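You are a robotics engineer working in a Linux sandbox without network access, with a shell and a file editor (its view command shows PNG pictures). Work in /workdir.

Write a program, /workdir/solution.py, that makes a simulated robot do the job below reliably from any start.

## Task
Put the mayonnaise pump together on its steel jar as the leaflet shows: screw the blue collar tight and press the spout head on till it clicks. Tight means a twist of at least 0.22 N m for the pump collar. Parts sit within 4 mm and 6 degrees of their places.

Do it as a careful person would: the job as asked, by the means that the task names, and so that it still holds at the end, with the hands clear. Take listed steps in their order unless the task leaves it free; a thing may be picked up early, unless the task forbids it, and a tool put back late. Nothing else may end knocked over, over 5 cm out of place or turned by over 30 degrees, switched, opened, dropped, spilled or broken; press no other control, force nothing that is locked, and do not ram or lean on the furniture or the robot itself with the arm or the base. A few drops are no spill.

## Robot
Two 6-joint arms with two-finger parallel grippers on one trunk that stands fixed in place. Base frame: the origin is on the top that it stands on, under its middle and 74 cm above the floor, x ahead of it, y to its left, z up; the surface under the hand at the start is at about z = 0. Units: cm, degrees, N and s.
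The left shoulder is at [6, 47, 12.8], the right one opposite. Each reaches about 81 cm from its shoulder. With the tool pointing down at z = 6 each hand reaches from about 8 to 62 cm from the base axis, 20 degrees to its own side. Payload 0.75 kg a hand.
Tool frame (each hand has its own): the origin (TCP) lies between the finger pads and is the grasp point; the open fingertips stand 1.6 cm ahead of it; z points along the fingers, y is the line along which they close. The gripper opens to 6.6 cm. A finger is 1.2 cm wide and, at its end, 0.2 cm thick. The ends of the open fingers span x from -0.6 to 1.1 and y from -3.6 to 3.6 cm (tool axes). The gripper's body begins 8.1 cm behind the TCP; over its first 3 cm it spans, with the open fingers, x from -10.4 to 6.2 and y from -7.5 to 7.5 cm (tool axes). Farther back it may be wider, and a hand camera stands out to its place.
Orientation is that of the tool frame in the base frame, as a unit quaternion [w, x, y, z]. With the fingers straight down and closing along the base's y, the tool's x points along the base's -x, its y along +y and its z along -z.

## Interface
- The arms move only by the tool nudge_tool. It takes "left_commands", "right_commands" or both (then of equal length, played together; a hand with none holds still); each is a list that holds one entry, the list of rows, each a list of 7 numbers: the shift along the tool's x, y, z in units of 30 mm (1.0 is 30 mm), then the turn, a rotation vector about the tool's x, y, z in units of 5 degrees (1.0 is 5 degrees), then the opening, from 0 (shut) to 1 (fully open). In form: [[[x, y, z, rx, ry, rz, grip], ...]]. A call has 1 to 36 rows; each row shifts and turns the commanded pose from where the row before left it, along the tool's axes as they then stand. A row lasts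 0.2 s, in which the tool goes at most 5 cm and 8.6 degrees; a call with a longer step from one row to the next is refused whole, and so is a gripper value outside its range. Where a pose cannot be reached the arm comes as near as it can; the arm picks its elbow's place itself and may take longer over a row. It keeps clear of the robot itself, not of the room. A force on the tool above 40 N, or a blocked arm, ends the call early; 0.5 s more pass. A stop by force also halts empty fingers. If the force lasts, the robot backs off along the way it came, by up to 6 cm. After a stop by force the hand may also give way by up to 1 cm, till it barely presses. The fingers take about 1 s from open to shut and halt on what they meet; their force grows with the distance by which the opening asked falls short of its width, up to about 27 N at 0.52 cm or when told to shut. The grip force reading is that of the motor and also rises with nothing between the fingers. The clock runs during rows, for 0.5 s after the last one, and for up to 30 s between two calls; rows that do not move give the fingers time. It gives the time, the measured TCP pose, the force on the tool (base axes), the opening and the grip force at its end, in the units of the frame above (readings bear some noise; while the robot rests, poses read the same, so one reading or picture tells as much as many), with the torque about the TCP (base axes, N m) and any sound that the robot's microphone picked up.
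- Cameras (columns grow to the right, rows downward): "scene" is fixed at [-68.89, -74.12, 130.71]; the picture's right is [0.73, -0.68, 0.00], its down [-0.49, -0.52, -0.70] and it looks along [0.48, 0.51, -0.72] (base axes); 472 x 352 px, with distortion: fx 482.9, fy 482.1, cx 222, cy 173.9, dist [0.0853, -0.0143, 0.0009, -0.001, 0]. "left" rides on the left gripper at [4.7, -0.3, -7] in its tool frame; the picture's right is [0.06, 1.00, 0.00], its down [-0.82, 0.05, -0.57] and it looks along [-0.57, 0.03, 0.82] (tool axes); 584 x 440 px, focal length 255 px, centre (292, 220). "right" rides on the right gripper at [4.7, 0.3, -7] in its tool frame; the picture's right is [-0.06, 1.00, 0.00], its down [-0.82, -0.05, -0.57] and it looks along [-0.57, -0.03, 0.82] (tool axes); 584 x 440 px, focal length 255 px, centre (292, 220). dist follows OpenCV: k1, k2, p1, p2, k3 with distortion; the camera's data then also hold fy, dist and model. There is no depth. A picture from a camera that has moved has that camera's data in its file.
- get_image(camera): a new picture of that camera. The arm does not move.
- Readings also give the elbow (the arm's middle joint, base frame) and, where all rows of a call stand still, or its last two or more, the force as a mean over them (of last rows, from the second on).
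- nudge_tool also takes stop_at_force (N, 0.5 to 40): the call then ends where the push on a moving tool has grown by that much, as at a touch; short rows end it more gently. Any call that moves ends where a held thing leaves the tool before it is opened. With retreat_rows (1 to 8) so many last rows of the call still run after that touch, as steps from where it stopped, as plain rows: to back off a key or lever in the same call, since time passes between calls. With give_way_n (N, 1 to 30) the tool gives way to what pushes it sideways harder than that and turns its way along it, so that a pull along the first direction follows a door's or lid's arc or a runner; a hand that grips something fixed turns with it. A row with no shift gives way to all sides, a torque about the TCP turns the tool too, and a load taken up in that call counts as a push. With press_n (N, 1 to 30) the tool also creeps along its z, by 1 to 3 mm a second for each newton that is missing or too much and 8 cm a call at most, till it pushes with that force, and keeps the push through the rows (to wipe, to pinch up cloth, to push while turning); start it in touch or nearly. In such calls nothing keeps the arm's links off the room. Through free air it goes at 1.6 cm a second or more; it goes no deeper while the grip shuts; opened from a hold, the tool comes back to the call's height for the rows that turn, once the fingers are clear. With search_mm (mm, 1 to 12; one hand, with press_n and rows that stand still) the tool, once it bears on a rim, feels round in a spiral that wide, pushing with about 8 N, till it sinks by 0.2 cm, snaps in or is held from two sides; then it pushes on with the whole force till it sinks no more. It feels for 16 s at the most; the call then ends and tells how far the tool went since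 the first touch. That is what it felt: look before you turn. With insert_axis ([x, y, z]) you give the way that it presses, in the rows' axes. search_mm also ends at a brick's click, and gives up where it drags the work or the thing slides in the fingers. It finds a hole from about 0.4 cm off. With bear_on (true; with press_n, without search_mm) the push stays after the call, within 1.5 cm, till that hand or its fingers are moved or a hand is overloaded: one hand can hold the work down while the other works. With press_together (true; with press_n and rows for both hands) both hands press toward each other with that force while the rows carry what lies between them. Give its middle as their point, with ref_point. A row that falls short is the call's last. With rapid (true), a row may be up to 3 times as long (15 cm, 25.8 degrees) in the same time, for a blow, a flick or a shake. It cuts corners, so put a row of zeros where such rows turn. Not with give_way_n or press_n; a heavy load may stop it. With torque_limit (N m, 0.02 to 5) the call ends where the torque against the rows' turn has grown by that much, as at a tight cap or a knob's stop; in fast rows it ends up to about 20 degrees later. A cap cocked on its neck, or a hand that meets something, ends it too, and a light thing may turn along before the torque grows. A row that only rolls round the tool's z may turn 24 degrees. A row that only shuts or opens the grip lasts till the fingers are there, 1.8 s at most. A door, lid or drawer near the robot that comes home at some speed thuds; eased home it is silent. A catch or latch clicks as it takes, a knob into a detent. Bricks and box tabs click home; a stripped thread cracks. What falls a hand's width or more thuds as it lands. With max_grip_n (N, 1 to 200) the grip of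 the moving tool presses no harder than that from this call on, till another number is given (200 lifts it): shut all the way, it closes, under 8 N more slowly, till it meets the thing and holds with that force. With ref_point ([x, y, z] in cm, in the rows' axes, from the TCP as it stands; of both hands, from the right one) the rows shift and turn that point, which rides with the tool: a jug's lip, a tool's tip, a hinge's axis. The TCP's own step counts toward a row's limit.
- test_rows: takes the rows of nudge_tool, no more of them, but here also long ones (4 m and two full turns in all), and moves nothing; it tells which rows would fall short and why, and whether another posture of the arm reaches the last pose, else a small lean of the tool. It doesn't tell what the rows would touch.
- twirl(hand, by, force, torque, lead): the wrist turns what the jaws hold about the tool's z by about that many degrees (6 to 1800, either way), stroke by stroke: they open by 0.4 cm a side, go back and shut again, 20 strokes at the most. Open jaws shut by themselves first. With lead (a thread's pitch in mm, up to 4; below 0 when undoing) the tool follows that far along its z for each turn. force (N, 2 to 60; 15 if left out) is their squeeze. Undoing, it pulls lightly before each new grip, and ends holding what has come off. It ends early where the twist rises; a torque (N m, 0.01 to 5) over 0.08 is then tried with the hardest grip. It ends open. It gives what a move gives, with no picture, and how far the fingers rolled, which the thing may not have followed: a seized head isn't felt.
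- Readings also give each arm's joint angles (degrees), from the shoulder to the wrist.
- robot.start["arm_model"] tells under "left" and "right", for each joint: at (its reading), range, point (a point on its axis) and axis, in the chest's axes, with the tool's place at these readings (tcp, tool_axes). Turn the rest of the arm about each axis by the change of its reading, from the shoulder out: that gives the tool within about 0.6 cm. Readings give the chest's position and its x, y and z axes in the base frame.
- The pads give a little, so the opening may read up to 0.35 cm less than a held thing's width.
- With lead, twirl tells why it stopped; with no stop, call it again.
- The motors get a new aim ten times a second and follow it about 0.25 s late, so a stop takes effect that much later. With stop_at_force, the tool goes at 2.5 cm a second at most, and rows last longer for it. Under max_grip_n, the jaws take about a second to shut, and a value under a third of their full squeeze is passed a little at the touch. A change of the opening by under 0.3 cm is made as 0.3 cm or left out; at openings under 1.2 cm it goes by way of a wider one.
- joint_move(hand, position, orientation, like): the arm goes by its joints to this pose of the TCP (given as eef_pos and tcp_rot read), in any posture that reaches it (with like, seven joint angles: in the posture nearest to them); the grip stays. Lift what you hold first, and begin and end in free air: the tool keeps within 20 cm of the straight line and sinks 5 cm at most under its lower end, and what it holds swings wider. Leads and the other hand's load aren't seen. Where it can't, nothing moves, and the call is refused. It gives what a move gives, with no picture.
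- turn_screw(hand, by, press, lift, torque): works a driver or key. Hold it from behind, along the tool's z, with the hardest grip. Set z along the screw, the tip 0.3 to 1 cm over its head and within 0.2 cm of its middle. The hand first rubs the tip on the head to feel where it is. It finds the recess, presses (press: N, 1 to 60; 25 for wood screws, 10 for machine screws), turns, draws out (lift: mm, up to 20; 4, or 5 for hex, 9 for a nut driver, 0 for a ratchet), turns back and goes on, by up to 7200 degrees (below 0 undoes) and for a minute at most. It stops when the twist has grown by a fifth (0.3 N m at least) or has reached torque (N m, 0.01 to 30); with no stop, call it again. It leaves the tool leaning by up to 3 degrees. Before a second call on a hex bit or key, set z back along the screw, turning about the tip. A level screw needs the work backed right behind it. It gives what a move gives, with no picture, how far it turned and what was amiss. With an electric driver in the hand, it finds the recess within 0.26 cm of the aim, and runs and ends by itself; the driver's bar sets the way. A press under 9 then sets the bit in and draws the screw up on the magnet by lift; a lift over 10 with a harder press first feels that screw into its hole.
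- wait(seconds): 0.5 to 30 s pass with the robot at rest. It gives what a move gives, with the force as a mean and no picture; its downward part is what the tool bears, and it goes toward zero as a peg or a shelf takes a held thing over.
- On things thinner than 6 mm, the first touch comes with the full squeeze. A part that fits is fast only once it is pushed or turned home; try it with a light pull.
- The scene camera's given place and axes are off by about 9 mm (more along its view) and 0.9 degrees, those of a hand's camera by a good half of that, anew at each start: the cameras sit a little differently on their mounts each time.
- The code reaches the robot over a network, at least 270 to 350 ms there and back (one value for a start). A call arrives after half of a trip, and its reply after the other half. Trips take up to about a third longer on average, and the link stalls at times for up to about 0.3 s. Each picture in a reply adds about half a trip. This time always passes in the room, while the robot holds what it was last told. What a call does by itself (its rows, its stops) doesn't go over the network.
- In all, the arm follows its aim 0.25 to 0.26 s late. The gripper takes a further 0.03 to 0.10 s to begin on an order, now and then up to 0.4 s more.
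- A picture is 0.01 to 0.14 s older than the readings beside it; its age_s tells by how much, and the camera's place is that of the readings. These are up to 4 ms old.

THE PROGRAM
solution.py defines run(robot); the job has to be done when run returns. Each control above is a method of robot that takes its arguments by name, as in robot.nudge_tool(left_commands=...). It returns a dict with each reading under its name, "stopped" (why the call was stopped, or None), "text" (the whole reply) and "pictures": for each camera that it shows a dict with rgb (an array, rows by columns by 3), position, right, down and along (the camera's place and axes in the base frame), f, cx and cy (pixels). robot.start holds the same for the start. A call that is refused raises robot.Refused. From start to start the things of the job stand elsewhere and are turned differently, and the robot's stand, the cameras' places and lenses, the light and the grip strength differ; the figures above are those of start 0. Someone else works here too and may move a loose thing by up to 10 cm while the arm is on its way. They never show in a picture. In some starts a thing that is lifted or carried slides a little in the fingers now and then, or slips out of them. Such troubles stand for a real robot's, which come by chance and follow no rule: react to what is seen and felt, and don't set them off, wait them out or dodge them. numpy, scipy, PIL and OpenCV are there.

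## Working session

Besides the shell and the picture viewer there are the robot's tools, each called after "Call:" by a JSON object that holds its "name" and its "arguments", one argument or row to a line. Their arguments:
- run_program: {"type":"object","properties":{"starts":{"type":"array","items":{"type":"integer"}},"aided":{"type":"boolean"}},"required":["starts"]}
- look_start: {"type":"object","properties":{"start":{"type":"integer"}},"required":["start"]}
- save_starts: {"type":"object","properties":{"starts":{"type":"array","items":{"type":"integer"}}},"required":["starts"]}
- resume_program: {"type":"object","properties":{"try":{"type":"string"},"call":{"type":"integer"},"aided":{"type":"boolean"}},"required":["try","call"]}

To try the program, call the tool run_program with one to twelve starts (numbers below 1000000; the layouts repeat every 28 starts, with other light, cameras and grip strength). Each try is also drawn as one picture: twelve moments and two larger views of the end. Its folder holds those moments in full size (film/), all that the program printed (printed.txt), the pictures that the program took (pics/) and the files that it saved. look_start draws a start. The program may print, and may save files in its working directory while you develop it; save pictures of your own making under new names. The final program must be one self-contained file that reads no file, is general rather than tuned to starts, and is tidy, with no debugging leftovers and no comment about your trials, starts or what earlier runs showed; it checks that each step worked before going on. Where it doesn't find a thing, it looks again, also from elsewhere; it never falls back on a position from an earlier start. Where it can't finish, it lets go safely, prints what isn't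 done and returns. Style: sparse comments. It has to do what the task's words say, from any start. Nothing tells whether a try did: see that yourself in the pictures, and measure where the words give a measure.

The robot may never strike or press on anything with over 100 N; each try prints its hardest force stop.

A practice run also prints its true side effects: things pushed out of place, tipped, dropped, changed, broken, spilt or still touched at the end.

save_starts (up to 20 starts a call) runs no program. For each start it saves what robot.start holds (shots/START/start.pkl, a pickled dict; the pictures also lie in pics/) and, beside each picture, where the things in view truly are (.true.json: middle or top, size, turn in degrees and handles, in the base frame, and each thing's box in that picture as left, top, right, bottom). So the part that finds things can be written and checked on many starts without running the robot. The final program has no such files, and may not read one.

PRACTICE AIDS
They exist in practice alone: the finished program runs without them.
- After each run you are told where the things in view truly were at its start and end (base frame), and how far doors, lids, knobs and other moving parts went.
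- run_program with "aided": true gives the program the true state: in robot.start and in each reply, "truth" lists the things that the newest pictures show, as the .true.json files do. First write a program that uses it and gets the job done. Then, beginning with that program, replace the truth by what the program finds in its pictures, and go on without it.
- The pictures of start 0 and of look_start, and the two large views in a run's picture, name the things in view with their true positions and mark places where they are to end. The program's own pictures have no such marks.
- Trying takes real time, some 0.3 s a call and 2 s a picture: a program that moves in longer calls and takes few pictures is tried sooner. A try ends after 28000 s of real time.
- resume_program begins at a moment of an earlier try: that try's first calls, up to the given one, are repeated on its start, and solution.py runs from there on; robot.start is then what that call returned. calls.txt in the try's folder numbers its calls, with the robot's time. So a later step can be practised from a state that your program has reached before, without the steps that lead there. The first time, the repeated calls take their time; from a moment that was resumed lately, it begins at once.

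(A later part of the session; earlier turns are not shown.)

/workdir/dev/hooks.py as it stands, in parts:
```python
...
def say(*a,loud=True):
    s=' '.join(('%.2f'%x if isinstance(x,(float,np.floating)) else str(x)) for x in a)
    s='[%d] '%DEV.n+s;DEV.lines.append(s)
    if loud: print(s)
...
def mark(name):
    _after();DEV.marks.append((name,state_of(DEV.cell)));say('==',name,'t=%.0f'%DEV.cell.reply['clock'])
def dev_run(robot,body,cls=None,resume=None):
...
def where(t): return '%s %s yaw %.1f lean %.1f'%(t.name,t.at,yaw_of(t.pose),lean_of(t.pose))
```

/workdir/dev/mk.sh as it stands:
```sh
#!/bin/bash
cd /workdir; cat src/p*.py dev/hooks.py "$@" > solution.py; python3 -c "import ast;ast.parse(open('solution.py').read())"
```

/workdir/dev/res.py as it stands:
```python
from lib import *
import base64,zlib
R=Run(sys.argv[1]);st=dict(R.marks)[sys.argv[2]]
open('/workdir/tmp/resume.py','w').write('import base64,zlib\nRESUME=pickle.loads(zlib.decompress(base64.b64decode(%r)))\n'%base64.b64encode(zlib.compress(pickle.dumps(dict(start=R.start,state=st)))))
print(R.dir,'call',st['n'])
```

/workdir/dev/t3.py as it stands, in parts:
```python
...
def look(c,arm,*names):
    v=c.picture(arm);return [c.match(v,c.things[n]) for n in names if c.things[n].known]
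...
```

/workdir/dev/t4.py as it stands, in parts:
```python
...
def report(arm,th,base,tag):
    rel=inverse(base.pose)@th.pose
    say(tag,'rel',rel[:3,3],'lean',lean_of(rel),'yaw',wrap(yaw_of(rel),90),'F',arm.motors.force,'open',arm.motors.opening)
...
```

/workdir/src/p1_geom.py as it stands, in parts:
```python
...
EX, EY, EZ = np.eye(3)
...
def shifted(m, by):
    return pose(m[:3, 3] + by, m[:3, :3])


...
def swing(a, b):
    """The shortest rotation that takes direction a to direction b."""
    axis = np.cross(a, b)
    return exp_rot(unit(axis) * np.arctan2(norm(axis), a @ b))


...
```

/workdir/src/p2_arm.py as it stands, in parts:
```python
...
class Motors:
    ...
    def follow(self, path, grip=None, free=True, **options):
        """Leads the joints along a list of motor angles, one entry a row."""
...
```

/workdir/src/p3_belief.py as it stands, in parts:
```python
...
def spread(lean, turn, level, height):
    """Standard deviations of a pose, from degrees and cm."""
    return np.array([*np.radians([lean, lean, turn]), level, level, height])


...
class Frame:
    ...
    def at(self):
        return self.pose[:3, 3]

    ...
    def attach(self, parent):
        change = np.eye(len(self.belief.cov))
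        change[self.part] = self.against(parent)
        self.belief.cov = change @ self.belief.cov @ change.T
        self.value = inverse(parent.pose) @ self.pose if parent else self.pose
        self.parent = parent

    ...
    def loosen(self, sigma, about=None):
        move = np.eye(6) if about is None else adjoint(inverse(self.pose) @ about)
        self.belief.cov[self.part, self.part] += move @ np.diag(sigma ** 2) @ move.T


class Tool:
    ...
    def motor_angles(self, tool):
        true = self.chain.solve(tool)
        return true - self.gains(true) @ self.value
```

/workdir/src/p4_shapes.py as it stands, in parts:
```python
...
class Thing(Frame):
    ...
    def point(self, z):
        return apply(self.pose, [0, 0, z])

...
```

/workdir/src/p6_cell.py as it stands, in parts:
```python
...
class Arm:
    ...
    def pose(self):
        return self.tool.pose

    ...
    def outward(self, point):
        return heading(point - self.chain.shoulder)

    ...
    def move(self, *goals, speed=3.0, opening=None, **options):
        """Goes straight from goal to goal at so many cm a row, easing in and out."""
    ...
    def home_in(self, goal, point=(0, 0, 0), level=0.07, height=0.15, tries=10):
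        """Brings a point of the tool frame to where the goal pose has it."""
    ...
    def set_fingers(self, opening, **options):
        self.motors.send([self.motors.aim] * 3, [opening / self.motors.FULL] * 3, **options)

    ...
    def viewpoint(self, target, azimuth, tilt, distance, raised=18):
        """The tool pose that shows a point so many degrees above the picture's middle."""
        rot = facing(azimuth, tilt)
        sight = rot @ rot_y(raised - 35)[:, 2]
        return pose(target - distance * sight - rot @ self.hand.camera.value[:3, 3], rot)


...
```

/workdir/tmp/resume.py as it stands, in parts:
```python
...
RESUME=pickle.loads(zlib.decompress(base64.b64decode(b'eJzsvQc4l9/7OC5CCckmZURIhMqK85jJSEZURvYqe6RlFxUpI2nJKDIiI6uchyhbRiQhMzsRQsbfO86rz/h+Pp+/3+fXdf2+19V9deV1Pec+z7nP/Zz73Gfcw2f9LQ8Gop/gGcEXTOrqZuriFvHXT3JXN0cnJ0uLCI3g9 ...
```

```bash
cd /workdir; cat > dev/t6.py <<'EOF'
def roll(arm,by,down=0,step=8,**k):
    q0=arm.motors.q;q1=arm.tool.motor_angles(shifted(arm.pose,-down*EZ));q1[5]=q0[5]+by;n=int(np.ceil(abs(by)/step))
    return arm.motors.follow([q0+(q1-q0)*min(1,(i+1)/n)*np.r_[np.ones(5),0]*0+np.r_[(q1-q0)[:5]*min(1,(i+1)/2),by*(i+1)/n] for i in range(n)],free=False,**k)
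def body(c):
    T=c.things;L,R=c.arms;th,b=T['collar'],T['lid'];arm,obs=L,R
    arm.held=None;th.attach(b);grip=arm.pose[2,3]-th.at[2]
    obs.move(obs.viewpoint(b.point(4),obs.outward(b.at),42,32,5))
    for s in range(4):
        while arm.motors.q[5]<140:
            r=roll(arm,min(60,160-arm.motors.q[5]),.4,torque_limit=.4)
            say('r7 %.0f'%arm.motors.q[5],'tcp',arm.pose[:3,3],'F',arm.motors.force,'tq %.2f'%arm.motors.torque[2],'open',arm.motors.opening,r['stopped'] or '')
            if r['stopped']: break
        th.loosen(spread(1,0,.05,.2));b.loosen(spread(0,8,.2,0));look(c,obs,'lid','collar');report(arm,th,b,'now');say(where(b))
        mark('stroke%d'%s)
        if r['stopped']: break
        arm.move(arm.pose,free=False);arm.set_fingers(6.2)
        roll(arm,-160-arm.motors.q[5],0);look(c,arm,'lid','collar')
        g=pose(th.point(grip),swing(arm.pose[:3,2],-EZ)@arm.pose[:3,:3]);arm.move(g);say(arm.home_in(g));arm.set_fingers(0)
def run(robot): dev_run(robot,body,resume=RESUME)
EOF
cd dev; python3 res.py 014 'collar on'; ./mk.sh dev/t3.py tmp/resume.py dev/t4.py dev/t6.py
```

```text
/workdir/runs/014_start2 call 245
```

Call:
{"name": "resume_program", "arguments": {
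  "try": "014_start2",
  "call": 245
}}

```text
start 2: the program ran to its end; ended at 532 s after 47 calls; force stops 0; side effects: mayo collar is still touched; picture: runs/015_start2/film.png
truly, at the start (base frame, cm): pump jar middle [16.1, 2.6, 5.2], turned -115.0 degrees; pump lid middle [19.6, 27.3, 2.5], turned -91.0 degrees; pump barrel middle [20.0, -23.0, 6.5], turned -90.0 degrees; valve ball middle [13.5, -17.0, 2.4], turned -90.0 degrees; pump spring middle [20.0, -17.0, 3.3], turned -90.0 degrees; pump plunger middle [13.5, -23.0, 3.8], turned -90.0 degrees; pump collar middle [9.6, 27.4, 1.9], turned -91.0 degrees; spout head middle [16.1, 16.9, 1.9], turned -91.0 degrees; mayonnaise pump leaflet middle [41.7, 3.9, 13.3], turned -97.0 degrees; draining stand middle [17.0, -20.0, 2.7], turned -90.0 degrees; draining board middle [16.5, 23.8, 0.4], turned -91.0 degrees
truly, at the end (base frame, cm): pump jar middle [16.1, 2.6, 5.2], turned -115.0 degrees; pump lid middle [16.1, 2.5, 11.2], turned -116.0 degrees; pump plunger middle [16.1, 2.6, 15.3], turned -83.0 degrees; pump collar middle [16.1, 2.5, 13.0], turned -109.0 degrees; spout head middle [16.1, 16.9, 1.9], turned -91.0 degrees; draining stand middle [17.0, -20.0, 2.7], turned -90.0 degrees; draining board middle [16.5, 23.8, 0.4], turned -91.0 degrees; mayonnaise pump leaflet middle [41.7, 3.9, 13.3], turned -97.0 degrees
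[247] r7 60 tcp [16.05  2.48 14.62] F [0.5 0.4 3.1] tq 0.07 open 4.76 
[248] r7 120 tcp [16.02  2.48 14.51] F [ 0.7 -4.6  7.4] tq 0.12 open 4.76 
[249] r7 159 tcp [15.99  2.5  14.48] F [ 0.4 -3.4  7.1] tq 0.13 open 4.76 
[250] now rel [0.03 0.03 3.24] lean 1.77 yaw 16.48 F [ 0.4 -3.4  7.1] open 4.76
[250] lid [15.99  2.33  9.58] yaw -114.1 lean 0.1
[250] == stroke0 t=433
[257] True
[259] r7 -100 tcp [15.92  2.38 14.66] F [-0.9 -1.2  7.1] tq 0.09 open 4.83 
[260] r7 -41 tcp [15.94  2.49 14.61] F [ 0.4 -1.5  8.2] tq 0.06 open 4.79 
[261] r7 19 tcp [16.02  2.54 14.52] F [-1.5  5.4  2.4] tq 0.11 open 4.79 
[262] r7 79 tcp [16.09  2.51 14.44] F [-1.1  7.2  0.1] tq 0.10 open 4.79 
[263] r7 139 tcp [16.12  2.43 14.39] F [-1.4  3.5  4.6] tq 0.18 open 4.79 
[264] r7 160 tcp [16.11  2.38 14.34] F [-1.3  3.9  3.7] tq 0.14 open 4.79 
[265] now rel [-0.03  0.01  2.96] lean 1.67 yaw 16.49 F [-1.3  3.9  3.7] open 4.79
[265] lid [16.07  2.35  9.58] yaw -114.4 lean 0.1
[265] == stroke1 t=467
[271] True
[273] r7 -100 tcp [15.98  2.44 14.23] F [0.5 2.2 4.7] tq 0.07 open 4.90 
[274] r7 -40 tcp [15.98  2.49 14.18] F [-0.5  7.   1.4] tq 0.17 open 4.90 
[275] r7 19 tcp [16.02  2.54 14.12] F [-0.1 -0.3  5.7] tq 0.13 open 4.90 
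[276] r7 79 tcp [16.06  2.5  14.08] F [ 2.6 -7.4  6.7] tq 0.15 open 4.90 
[277] r7 138 tcp [16.05  2.45 14.03] F [-0.8  1.6  3. ] tq 0.16 open 4.90 
[278] r7 160 tcp [16.04  2.42 14.  ] F [-0.1  1.6  3.2] tq 0.15 open 4.90 
[279] now rel [-0.03  0.    2.69] lean 1.73 yaw 16.48 F [-0.1  1.6  3.2] open 4.90
[279] lid [16.05  2.3   9.58] yaw -114.9 lean 0.1
[279] == stroke2 t=500
[285] True
[287] r7 -100 tcp [16.01  2.49 14.  ] F [0.7 5.1 0.8] tq 0.01 open 4.76 
[288] r7 -40 tcp [16.01  2.45 13.92] F [ 1.  -3.6  4.6] tq 0.18 open 4.76 
[289] r7 20 tcp [15.97  2.41 13.87] F [1.1 1.8 4.7] tq 0.04 open 4.76 
[290] r7 80 tcp [15.95  2.45 13.84] F [-1.1  9.   0.8] tq 0.16 open 4.76 
[291] r7 138 tcp [16.    2.5  13.71] F [ 1.1 -1.   0.2] tq -0.14 open 4.76 stopped in row 10 (left hand): the torque grew by the amount asked; the commanded pose is now the measured one
[292] now rel [-0.05  0.    2.46] lean 2.10 yaw 16.48 F [ 1.1 -1.   0.2] open 4.76
[292] lid [16.02  2.5   9.58] yaw -115.4 lean 0.1
[292] == stroke3 t=532
[292] == end t=532
```

```bash
cd /workdir; grep -v look runs/015_start2/log.txt | head -16
```

```text
[247] r7 60 tcp [16.05  2.48 14.62] F [0.5 0.4 3.1] tq 0.07 open 4.76 
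[248] r7 120 tcp [16.02  2.48 14.51] F [ 0.7 -4.6  7.4] tq 0.12 open 4.76 
[249] r7 159 tcp [15.99  2.5  14.48] F [ 0.4 -3.4  7.1] tq 0.13 open 4.76 
[250] now rel [0.03 0.03 3.24] lean 1.77 yaw 16.48 F [ 0.4 -3.4  7.1] open 4.76
[250] lid [15.99  2.33  9.58] yaw -114.1 lean 0.1
[250] == stroke0 t=433
[257] True
[259] r7 -100 tcp [15.92  2.38 14.66] F [-0.9 -1.2  7.1] tq 0.09 open 4.83 
[260] r7 -41 tcp [15.94  2.49 14.61] F [ 0.4 -1.5  8.2] tq 0.06 open 4.79 
[261] r7 19 tcp [16.02  2.54 14.52] F [-1.5  5.4  2.4] tq 0.11 open 4.79 
[262] r7 79 tcp [16.09  2.51 14.44] F [-1.1  7.2  0.1] tq 0.10 open 4.79 
[263] r7 139 tcp [16.12  2.43 14.39] F [-1.4  3.5  4.6] tq 0.18 open 4.79 
[264] r7 160 tcp [16.11  2.38 14.34] F [-1.3  3.9  3.7] tq 0.14 open 4.79 
[265] now rel [-0.03  0.01  2.96] lean 1.67 yaw 16.49 F [-1.3  3.9  3.7] open 4.79
[265] lid [16.07  2.35  9.58] yaw -114.4 lean 0.1
[265] == stroke1 t=467
```

```bash
cd /workdir; ls; ls src dev; wc -l src/*.py dev/*.py; cat src/p1_geom.py src/p2_arm.py
```

```text
dev
lay.py
pics
runs
shots
solution.py
src
start0
tmp
dev:
base0.py
fing.py
fr.py
fr2.py
geo1.py
geo2.py
geo3.py
hooks.py
kin.py
kin0.py
lib.py
mk.sh
mont.py
o1.py
res.py
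sh.py
t1.py
t2.py
t3.py
t4.py
t5.py
t6.py
vt.py

src:
p1_geom.py
p2_arm.py
p3_belief.py
p4_shapes.py
p5_sight.py
p6_cell.py
  140 src/p1_geom.py
   79 src/p2_arm.py
  134 src/p3_belief.py
  204 src/p4_shapes.py
  165 src/p5_sight.py
  155 src/p6_cell.py
   41 dev/base0.py
   66 dev/fing.py
   21 dev/fr.py
   13 dev/fr2.py
   35 dev/geo1.py
   32 dev/geo2.py
    7 dev/geo3.py
   70 dev/hooks.py
   10 dev/kin.py
   27 dev/kin0.py
   38 dev/lib.py
   15 dev/mont.py
   26 dev/o1.py
    5 dev/res.py
    5 dev/sh.py
   19 dev/t1.py
   20 dev/t2.py
   37 dev/t3.py
   24 dev/t4.py
   17 dev/t5.py
   19 dev/t6.py
   74 dev/vt.py
 1498 total
"""Assembles the mayonnaise pump: lid, barrel, ball, spring, plunger, collar, spout head.

Lengths are in cm, joint angles in degrees. A pose is a 4 x 4 matrix.
"""
import cv2
import numpy as np

EX, EY, EZ = np.eye(3)


class Trouble(Exception):
    """A step did not work out."""


# ---------------------------------------------------------------- geometry

def norm(v):
    return np.linalg.norm(v, axis=-1)


def unit(v):
    return v / (norm(v)[..., None] + 1e-12)


def wrap(angle, period=360.0):
    return (angle + period / 2) % period - period / 2


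def exp_rot(v):
    return cv2.Rodrigues(np.asarray(v, float))[0]


def log_rot(rot):
    v = np.array([rot[2, 1] - rot[1, 2], rot[0, 2] - rot[2, 0], rot[1, 0] - rot[0, 1]]) / 2
    cos = (np.trace(rot) - 1) / 2
    if cos < -0.99:
        return cv2.Rodrigues(np.ascontiguousarray(rot))[0].ravel()
    return unit(v) * np.arctan2(norm(v), cos)


def rot_z(deg):
    c, s = np.cos(np.radians(deg)), np.sin(np.radians(deg))
    return np.array([[c, -s, 0], [s, c, 0], [0, 0, 1]])


def rot_y(deg):
    c, s = np.cos(np.radians(deg)), np.sin(np.radians(deg))
    return np.array([[c, 0, s], [0, 1, 0], [-s, 0, c]])


def quat_rot(q):
    q = unit(np.array(q, float))
    return exp_rot(unit(q[1:]) * 2 * np.arctan2(norm(q[1:]), q[0]))


def pose(at=(0, 0, 0), rot=np.eye(3)):
    m = np.eye(4)
    m[:3, :3], m[:3, 3] = rot, at
    return m


def inverse(m):
    return pose(-m[:3, :3].T @ m[:3, 3], m[:3, :3].T)


def apply(m, points):
    return np.asarray(points, float) @ m[:3, :3].T + m[:3, 3]


def shifted(m, by):
    return pose(m[:3, 3] + by, m[:3, :3])


def heading(v):
    return np.degrees(np.arctan2(v[1], v[0]))


def yaw_of(m):
    return heading(m[:3, 0])


def lean_of(m):
    return np.degrees(np.arccos(np.clip(m[2, 2], -1, 1)))


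def swing(a, b):
    """The shortest rotation that takes direction a to direction b."""
    axis = np.cross(a, b)
    return exp_rot(unit(axis) * np.arctan2(norm(axis), a @ b))


def facing(azimuth, tilt):
    """Tool axes: the camera looks toward azimuth, the fingers lean that way by tilt."""
    return rot_z(azimuth) @ rot_y(180 - tilt)


class Chain:
    """One arm's kinematics: base turn, shoulder, elbow, forearm roll, wrist, tool roll."""

    BEND = 11.31
    LOW = np.array([-170, -100, 16, -170, 14, -171.0])
    HIGH = np.array([170, 67, 170, 170, 123, 171.0])

    def __init__(self, model, chest):
        points = np.array(model["point"], float)
        self.shoulder = points[1] + chest
        self.upper = norm(points[3] - points[1])
        self.fore = norm(points[5] - points[3])
        self.hand = norm(model["tcp"] - points[5])

    def links(self, q):
        """The tool's pose, and each joint's axis and a point on it."""
        base = rot_z(q[0])
        elbow = self.shoulder + self.upper * (base @ rot_y(q[1] + self.BEND))[:, 2]
        fore = base @ rot_y(q[1] + q[2])
        wrist = elbow + self.fore * fore[:, 2]
        rolled = fore @ rot_z(q[3])
        rot = rolled @ rot_y(q[4]) @ rot_z(q[5])
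        axes = np.array([EZ, base[:, 1], base[:, 1], fore[:, 2], rolled[:, 1], rot[:, 2]])
        points = np.array([self.shoulder, self.shoulder, elbow, wrist, wrist, wrist])
        return pose(wrist + self.hand * rot[:, 2], rot), axes, points

    def forward(self, q):
        return self.links(q)[0]

    def solve(self, tool):
        """Joint angles for a tool pose; out of reach the elbow comes out straight."""
        w = tool[:3, 3] - self.hand * tool[:3, 2] - self.shoulder
        d = min(norm(w), self.upper + self.fore - 1e-3)
        up = np.degrees(np.arccos(w[2] / norm(w)))
        near, far = (np.degrees(np.arccos(np.clip((a * a + d * d - b * b) / (2 * a * d), -1, 1)))
                     for a, b in ((self.upper, self.fore), (self.fore, self.upper)))
        shoulder = up - near - self.BEND
        m = (rot_z(heading(w)) @ rot_y(up + far)).T @ tool[:3, :3]
        wrist = np.degrees([np.arctan2(m[1, 2], m[0, 2]), np.arccos(np.clip(m[2, 2], -1, 1)),
                            np.arctan2(m[2, 1], -m[2, 0])])
        return np.array([heading(w), shoulder, up + far - shoulder, *wrist])

    def margin(self, q):
        return min((q - self.LOW).min(), (self.HIGH - q).min())


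# ---------------------------------------------------------------- motors

class Motors:
    """Drives one arm in terms of its motor angles and makes up for the joints' friction."""

    FULL = 6.6

    def __init__(self, robot, side, on_reply):
        self.robot, self.side, self.on_reply = robot, side, on_reply
        self.chain = Chain(robot.start["arm_model"][side], np.array(robot.start["chest position"]))
        self.read(robot.start)
        self.grip = min(1.0, self.opening / self.FULL)
        self.rebase()

    def read(self, reply):
        key = self.side + "_"
        self.q = self.chain.solve(pose(reply[key + "eef_pos"], quat_rot(reply[key + "tcp_rot"])))
        self.opening = reply[key + "opening"]
        self.squeeze = reply[key + "gripper_force"]
        self.force = np.array(reply.get(key + "mean force", reply[key + "ft_force"]))
        self.torque = np.array(reply[key + "torque"])

    def rebase(self):
        self.aim = self.chain.forward(self.q)
        self.bias = np.zeros(6)

    def band(self, q):
        """How far each joint's aim has to lead it before it moves."""
        out = norm((self.chain.links(q)[2][3] - self.chain.shoulder)[:2])
        return np.array([0.27, np.clip(0.014 * out - 0.02, 0.25, 0.7), 0.55, 0.08, 0.08, 0.2])

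    def send(self, aims, grips, **options):
        """Plays commanded tool poses, one a row."""
        rows = []
        for aim, grip in zip(aims, grips):
            step = inverse(self.aim) @ aim
            turn = np.degrees(log_rot(step[:3, :3]))
            rows.append([float(v) for v in (*step[:3, 3] / 3, *turn / 5, grip)])
            self.aim = aim
        self.grip = grips[-1]
        reply = self.robot.nudge_tool(**{self.side + "_commands": [rows]}, **options)
        self.on_reply(reply)
        if reply["stopped"]:
            self.rebase()
        return reply

    def follow(self, path, grip=None, free=True, **options):
        """Leads the joints along a list of motor angles, one entry a row."""
        grip = self.grip if grip is None else grip
        path = np.array(path)
        band, last, way, leads = self.band(path[-1]), self.q.copy(), np.zeros(6), []
        for q in path:
            moving = abs(q - last) > 0.025
            way = np.where(moving, np.sign(q - last), way)
            last = np.where(moving, q, last)
            leads.append(q + self.bias + way * band)
        before, lead = self.q, leads[-1]
        leads += [lead, lead - way * band * np.array([0.7, 0.7, 0.7, 0, 0, 0.7])]
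        aims = [self.chain.forward(q) for q in leads]
        for k in range(0, len(aims), 36):
            reply = self.send(aims[k:k + 36], [grip] * len(aims[k:k + 36]), **options)
            if reply["stopped"]:
                return reply
        seen = lead - self.q - way * band
        went = (way * (self.q - before) > 0.04) | (len(path) > 3) & (way != 0)
        bound = np.clip(self.bias, lead - self.q - band + 0.1 * (way > 0), lead - self.q + band - 0.1 * (way < 0))
        if free:
            self.bias = np.where(went, seen, bound)
        return reply

    def trim(self, point, by):
        """Shifts a point of the tool frame sideways by the wrist, whose friction is least."""
        tool, axes, points = self.chain.links(self.q)
        moves = np.radians(np.cross(axes, apply(tool, point) - points))[3:5, :2]
        turn = np.linalg.solve(moves @ moves.T + 0.003 * np.eye(2), moves @ by[:2])
        aim = self.chain.forward(self.chain.solve(self.aim) + np.r_[0, 0, 0, turn, 0])
        self.send([aim] * 2, [self.grip] * 2)
```

```bash
cd /workdir; cat src/p3_belief.py src/p4_shapes.py
```

```text
# ---------------------------------------------------------------- belief

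def spread(lean, turn, level, height):
    """Standard deviations of a pose, from degrees and cm."""
    return np.array([*np.radians([lean, lean, turn]), level, level, height])


def adjoint(m):
    rot = m[:3, :3]
    return np.block([[rot, np.zeros((3, 3))], [np.cross(m[:3, 3], rot.T).T, rot]])


class Belief:
    """One Gaussian over the small errors of all frames, arms and things alike."""

    def __init__(self):
        self.cov, self.frames = np.zeros((0, 0)), []

    def claim(self, frame, sigma):
        old, new = len(self.cov), len(sigma)
        self.cov = np.pad(self.cov, (0, new))
        self.cov[old:, old:] = np.diag(sigma ** 2)
        self.frames.append(frame)
        return slice(old, old + new)

    def save(self):
        return [frame.value for frame in self.frames], self.cov.copy()

    def restore(self, saved, error=None):
        self.cov = saved[1].copy()
        error = np.zeros(len(self.cov)) if error is None else error
        for frame, value in zip(self.frames, saved[0]):
            frame.correct(value, error[frame.part])


class Frame:
    """A pose that rides on its parent; its error is a twist in its own axes."""

    def __init__(self, belief, parent=None, local=np.eye(4), sigma=np.zeros(6)):
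        self.belief, self.parent, self.value = belief, parent, local
        self.part = belief.claim(self, sigma)

    @property
    def pose(self):
        return self.parent.pose @ self.value if self.parent else self.value

    @property
    def at(self):
        return self.pose[:3, 3]

    def correct(self, value, error):
        self.value = value @ pose(error[3:], exp_rot(error[:3])) if error.any() else value

    def jacobian(self):
        jac = self.parent.jacobian() if self.parent else np.zeros((6, len(self.belief.cov)))
        jac[:, self.part] += adjoint(self.pose)
        return jac

    def against(self, other):
        """How this frame moves relative to another, for each error."""
        return adjoint(inverse(self.pose)) @ (self.jacobian() - (other.jacobian() if other else 0))

    def doubt(self, other):
        jac = self.against(other)
        return jac @ self.belief.cov @ jac.T

    def rides_on(self, other):
        return self.parent is other or isinstance(self.parent, Frame) and self.parent.rides_on(other)

    def attach(self, parent):
        change = np.eye(len(self.belief.cov))
        change[self.part] = self.against(parent)
        self.belief.cov = change @ self.belief.cov @ change.T
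        self.value = inverse(parent.pose) @ self.pose if parent else self.pose
        self.parent = parent

    def reset(self, parent, local, sigma):
        self.parent, self.value = parent, local
        self.belief.cov[self.part], self.belief.cov[:, self.part] = 0, 0
        self.loosen(sigma)

    def loosen(self, sigma, about=None):
        move = np.eye(6) if about is None else adjoint(inverse(self.pose) @ about)
        self.belief.cov[self.part, self.part] += move @ np.diag(sigma ** 2) @ move.T


class Tool:
    """Where the tool truly is: the motors' angles plus offset, sag and play of each joint."""

    OFFSET = np.array([0.8, 0.8, 1.0, 3.0, 3.0, 3.0])
    SAG = np.array([0.0, 0.6, 0.6, 0.8, 1.2, 0.0])
    PLAY = np.array([0.06, 0.07, 0.08, 0.2, 0.2, 0.2])

    def __init__(self, belief, chain, q):
        self.belief, self.chain, self.q = belief, chain, q
        self.part = belief.claim(self, np.r_[self.OFFSET, self.SAG, self.PLAY])
        self.correct(np.zeros(18), 0)

    def gains(self, q):
        tool, axes, points = self.chain.links(q)
        load = np.cross(apply(tool, [0, 0, -10]) - points, -EZ)
        return np.c_[np.eye(6), np.diag((axes * load).sum(1) / 40), np.eye(6)]

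    def correct(self, value, error):
        if value is not getattr(self, "value", None) or np.any(error):
            self.value = value + error
            self.refresh()

    def refresh(self):
        gains = self.gains(self.q)
        self.pose, axes, points = self.chain.links(self.q + gains @ self.value)
        self.screws = np.radians(np.c_[axes, np.cross(points, axes)].T) @ gains
        self.at = self.pose[:3, 3]

    def jacobian(self):
        jac = np.zeros((6, len(self.belief.cov)))
        jac[:, self.part] = self.screws
        return jac

    def moved(self, q):
        keep = np.exp(-(abs(q - self.q) + 0.3 * abs(q - self.q).max()) / 8)
        play = np.arange(self.part.stop - 6, self.part.stop)
        cov = self.belief.cov
        cov[play] *= keep[:, None]
        cov[:, play] *= keep
        cov[play, play] += (1 - keep ** 2) * self.PLAY ** 2
        self.q, self.value = q, self.value * np.r_[np.ones(12), keep]
        self.refresh()

    def motor_angles(self, tool):
        true = self.chain.solve(tool)
        return true - self.gains(true) @ self.value


# ---------------------------------------------------------------- shapes

class Solid:
    """An upright prism with rounded corners; with a wall it is a tube."""

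    def __init__(self, radius, low, high, half=None, wall=np.inf, at=(0, 0)):
        self.radius, self.low, self.high, self.wall = radius, low, high, wall
        self.core = np.zeros(2) if half is None else np.array(half) - radius
        self.at = np.array(at, float)

    def level_distance(self, points):
        d = abs(points[..., :2] - self.at) - self.core
        return norm(np.maximum(d, 0)) + np.minimum(d.max(-1), 0) - self.radius

    def distance(self, points):
        d = np.stack([self.level_distance(points),
                      np.maximum(self.low - points[..., 2], points[..., 2] - self.high)], -1)
        return norm(np.maximum(d, 0)) + np.minimum(d.max(-1), 0)

    def hides(self, eye, points, grow):
        ray = eye - points
        rise = np.where(abs(ray[:, 2]) < 1e-6, 1e-6, ray[:, 2])
        ends = np.sort((np.array([[self.low - grow], [self.high + grow]]) - points[:, 2]) / rise, 0).clip(0, 1)
        nearest = ((self.at - points[:, :2]) * ray[:, :2]).sum(1) / ((ray[:, :2] ** 2).sum(1) + 1e-9)
        steps = np.r_[np.linspace(ends[0], ends[1], 5 if self.core.any() else 2), [nearest.clip(*ends)]]
        d = self.level_distance(points + steps[..., None] * ray)
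        return (ends[1] > ends[0]) & (d.min(0) < grow) & (d.max(0) > -self.wall - grow)

    def skin(self):
        """A coarse net of points on the prism's sides."""
        a, b = self.core + self.radius
        ring = [(x, y) for x in np.linspace(-a, a, 3 + int(a)) for y in np.linspace(-b, b, 3 + int(b))
                if abs(x) == a or abs(y) == b]
        ring = np.array(ring) + self.at
        ring -= unit(ring - self.at) * self.level_distance(ring)[:, None]
        return np.array([(x, y, z) for x, y in ring for z in np.linspace(self.low, self.high, 2 + int((self.high - self.low) / 2))])

    def loop(self, z, inset=0.0):
        """Points round the prism at a height, each with its outward direction and its tangent."""
        r, gap = self.radius - inset, 0.5 if self.core.any() else 0.1 + 0.06 * self.radius
        n = max(3, round(np.pi / 2 * r / gap))
        rows = []
        for k, corner in enumerate(self.core * [[1, 1], [-1, 1], [-1, -1], [1, -1]]):
            turn, reach = rot_z(90 * k), self.core[1 - k % 2]
            side = int(2 * reach / gap)
            for along in (np.arange(side) + 0.5) * 2 * reach / max(side, 1):
                rows.append([*(corner - along * turn[:2, 1]), 0, *turn[:, 0]])
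            rows += [[*corner, 0, *rot_z(90 * (k + (i + 0.5) / n))[:, 0]] for i in range(n)]
        rows = np.array(rows)
        out = rows[:, 3:]
        return np.c_[rows[:, :3] + r * out + [*self.at, z], out, np.cross(EZ, out)]


# An edge gives, for an eye in the thing's own frame, rows of point, outward direction and tangent.

def rim(solid, z, inset=0.0):
    rows = solid.loop(z, inset)
    return lambda eye: rows


def contour(solid, z, up, inset=0.0):
    """The part of a top (up = 1) or bottom (up = -1) rim that stands against the background."""
    rows = solid.loop(z, inset)

    def edge(eye):
        ray = unit(eye - rows[:, :3])
        front, face = (ray * rows[:, 3:6]).sum(1), up * ray[:, 2]
        return (rows + np.r_[0, 0, 0, 0, 0, up, 0, 0, 0])[(front < -0.03) & (face > 0) | (front > 0) & (face < 0)
                                                          if up > 0 else front * face < 0]
    return edge


def crease(solid, z, side, inset=0.0):
    """The part of a top rim whose outer (side = 1) or inner (side = -1) wall faces the eye."""
    rows = solid.loop(z, inset)
    return lambda eye: rows[side * (unit(eye - rows[:, :3]) * rows[:, 3:6]).sum(1) > 0.04]


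def flanks(start, end, radius, gap=0.3):
    start, end = np.array(start, float), np.array(end, float)
    axis = unit(end - start)
    line = np.linspace(start, end, max(2, round(norm(end - start) / gap)))

    def edge(eye):
        to_eye = eye - start - axis * ((eye - start) @ axis)
        if norm(to_eye) < 1.3 * radius:
            return np.zeros((0, 9))
        cos = radius / norm(to_eye)
        outs = [cos * unit(to_eye) + s * np.sqrt(1 - cos ** 2) * np.cross(axis, unit(to_eye)) for s in (1, -1)]
        return np.concatenate([np.c_[line + radius * out, np.tile(np.r_[out, axis], (len(line), 1))] for out in outs])
    return edge


def globe(centre, radius):
    def edge(eye):
        cos = radius / norm(eye - centre)
        turn = swing(EZ, unit(eye - centre))
        ring = Solid(radius, 0, 0).loop(0)
        out = (np.sqrt(1 - cos ** 2) * ring[:, 3:6] + cos * EZ) @ turn.T
        return np.c_[centre + radius * out, out, ring[:, 6:] @ turn.T]
    return edge


def line(start, end, out, count):
    rows = np.c_[np.linspace(start, end, count), np.tile(np.r_[out, unit(np.subtract(end, start))], (count, 1))]
    return lambda eye: rows


# The colour change that an edge shows when it is crossed outward; ANY is a change of any kind.
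ANY = (0, 0, 0)
TO_LIGHT, TO_DARK = (1 / 3, 1 / 3, 1 / 3), (-1 / 3, -1 / 3, -1 / 3)
TO_GREEN, FROM_GREEN = (-0.5, 1, -0.5), (0.5, -1, 0.5)
TO_BLUE, FROM_BLUE = (-0.5, -0.5, 1), (0.5, 0.5, -1)


class Thing(Frame):
    """A frame at the middle of a thing's foot, with the thing's solids and edges."""

    def __init__(self, belief, name, solids, edges, symmetry=0):
        super().__init__(belief)
        self.name, self.solids, self.edges, self.symmetry = name, solids, edges, symmetry
        self.known = False
        self.height = max(solid.high for solid in solids)

    def reset(self, parent, local, sigma):
        super().reset(parent, local, sigma)
        self.known = True

    def point(self, z):
        return apply(self.pose, [0, 0, z])

    def distance(self, points):
        own = apply(inverse(self.pose), points)
        return np.min([solid.distance(own) for solid in self.solids], 0)

    def skin(self):
        return np.concatenate([solid.skin() for solid in self.solids])


def catalogue(belief):
    """The things of the job, by name."""
    board = Solid(0.83, 0, 0.8, half=(10.5, 10))
    stand = Solid(0.83, 0, 0.8, half=(6, 6.5))
    sleeve = Solid(2.05, 0.8, 5.3, wall=0.33, at=(3, 3))
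    jar = Solid(1.35, 0, 10.3, half=(5.5, 5.5), wall=0.15)
    plate, neck = Solid(1.37, 0.8, 1.16, half=(5.82, 5.82)), Solid(2.0, 1.16, 3.4, wall=0.42)
    body, flange = Solid(1.5, 2.7, 10.4, wall=0.3), Solid(1.9, 10.4, 11.4, wall=0.7)
    piston, stem = Solid(1.14, 0, 1.2), Solid(0.55, 1.2, 6.0)
    collar = Solid(2.5, 0, 2.25, wall=1.85)
    cap = Solid(1.5, 0, 1.9)
    shapes = {
        "board": ([board], [(contour(board, 0.8, 1), FROM_GREEN), (contour(board, 0, -1), FROM_GREEN)], 90),
        "stand": ([stand, sleeve], [(contour(stand, 0.8, 1), FROM_GREEN), (contour(stand, 0, -1), FROM_GREEN)], 360),
        "jar": ([jar], [(crease(jar, 10.3, 1), TO_DARK), (crease(jar, 10.3, -1, 0.17), TO_LIGHT)], 90),
        "lid": ([plate, neck, Solid(1.1, 0, 0.8, half=(5.2, 5.2))], [(contour(plate, 1.16, 1), ANY), (rim(neck, 3.4, 0.35), ANY)], 90),
        "barrel": ([body, flange, Solid(0.55, 0, 2.7)], [(rim(flange, 11.25, 0.7), ANY), (rim(flange, 11.4), ANY),
                                    (flanks((0, 0, 3), (0, 0, 10.2), 1.5), ANY)], 0),
        "ball": ([Solid(0.6, 0.2, 1.4)], [(globe(np.array([0, 0, 0.8]), 0.8), ANY)], 0),
        "spring": ([Solid(1.08, 0, 5.0, wall=0.2)], [(flanks((0, 0, 0.1), (0, 0, 4.9), 1.08), ANY)], 0),
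        "plunger": ([piston, stem], [(flanks((0, 0, 1.5), (0, 0, 5.7), 0.55), ANY), (contour(piston, 1.2, 1), ANY),
                                     (contour(stem, 5.9, 1), ANY)], 0),
        "collar": ([collar], [(contour(collar, 2.15, 1), FROM_BLUE), (contour(collar, 0, -1), FROM_BLUE),
                              (flanks((0, 0, 0.2), (0, 0, 2), 2.5), FROM_BLUE)], 0),
        "head": ([cap, Solid(0.5, 0.9, 1.9, half=(0.5, 4), at=(0, -4))],
                 [(contour(cap, 1.85, 1), ANY), (contour(cap, 0, -1), ANY),
                  (flanks((0, -1.9, 1.4), (0, -7.0, 1.4), 0.55), ANY)], 360),
    }
    return {name: Thing(belief, name, *shape) for name, shape in shapes.items()}


class Hand(Thing):
    """The gripper, in the tool frame, with its camera."""

    FINGER_LINES = [((1.01, -0.07, 1.3), (1.45, 1.04, -1.0), (1, 0.5, 0.3), 16),
                    ((0.8, 0, 1.53), (0.15, -0.03, 1.46), (0, 0, 1), 8),
                    ((-0.1, -0.03, 1.3), (-2.04, 0.51, -4.0), (-1, -0.3, 0), 20),
                    ((0.65, 0.46, -2.4), (0.87, 0.59, -3.6), (-1, 0, 0), 6)]
    FINGER_SHADOW = [(1.0, -0.05, 1.55), (1.45, 1.04, -1.0), (1.8, 1.9, -2.8), (3.05, 1.3, -4.9), (3.05, 6, -4.9),
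                     (-3, 9, -7), (-2.9, 0.74, -6.4), (0, -0.05, 1.55)]

    def __init__(self, belief, side, tool):
        super().__init__(belief, side + " hand", [Solid(1, 0, 1)], [])
        self.reset(tool, np.eye(4), np.zeros(6))
        s = 1 if side == "left" else -1
        along = unit(np.array([-0.5726, 0.0339 * s, 0.8191]))
        right = unit(np.array([0.0591 * s, 0.9983, 0.0]))
        mount = pose([4.7, -0.3 * s, -7.0], np.c_[right, np.cross(along, right), along])
        self.camera = Frame(belief, tool, mount, spread(0.4, 0.4, 0.35, 0.45))
        self.open_to(6.6)

    def open_to(self, opening):
        self.solids = [Solid(0.5, -13, -8.1, half=(2.8, 7.5)), Solid(0.5, -13, -7.6, half=(8.3, 2.4), at=(-2.1, 0)),
                       Solid(1, -24, -13, half=(3.8, 3.8))]
        self.edges, self.shadows = [], []
        for s in (1, -1):
            mirror, gap = np.array([1, s, 1]), np.array([0, opening / 2, 0])
            self.edges += [(line((a + gap) * mirror, (b + gap) * mirror, out * mirror, n), TO_LIGHT)
                           for a, b, out, n in self.FINGER_LINES]
            self.shadows.append((self.FINGER_SHADOW + gap) * mirror)
            self.solids += [Solid(0.1, low, high, half=(wide, thick), at=(x, s * (opening / 2 + thick)))
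                            for low, high, x, wide, thick in
                            ((0.2, 1.55, 0.35, 0.8, 0.28), (-2.5, 0.2, 0.1, 1.5, 0.8), (-8.1, -2.5, 0.1, 2.7, 1.5))]
```

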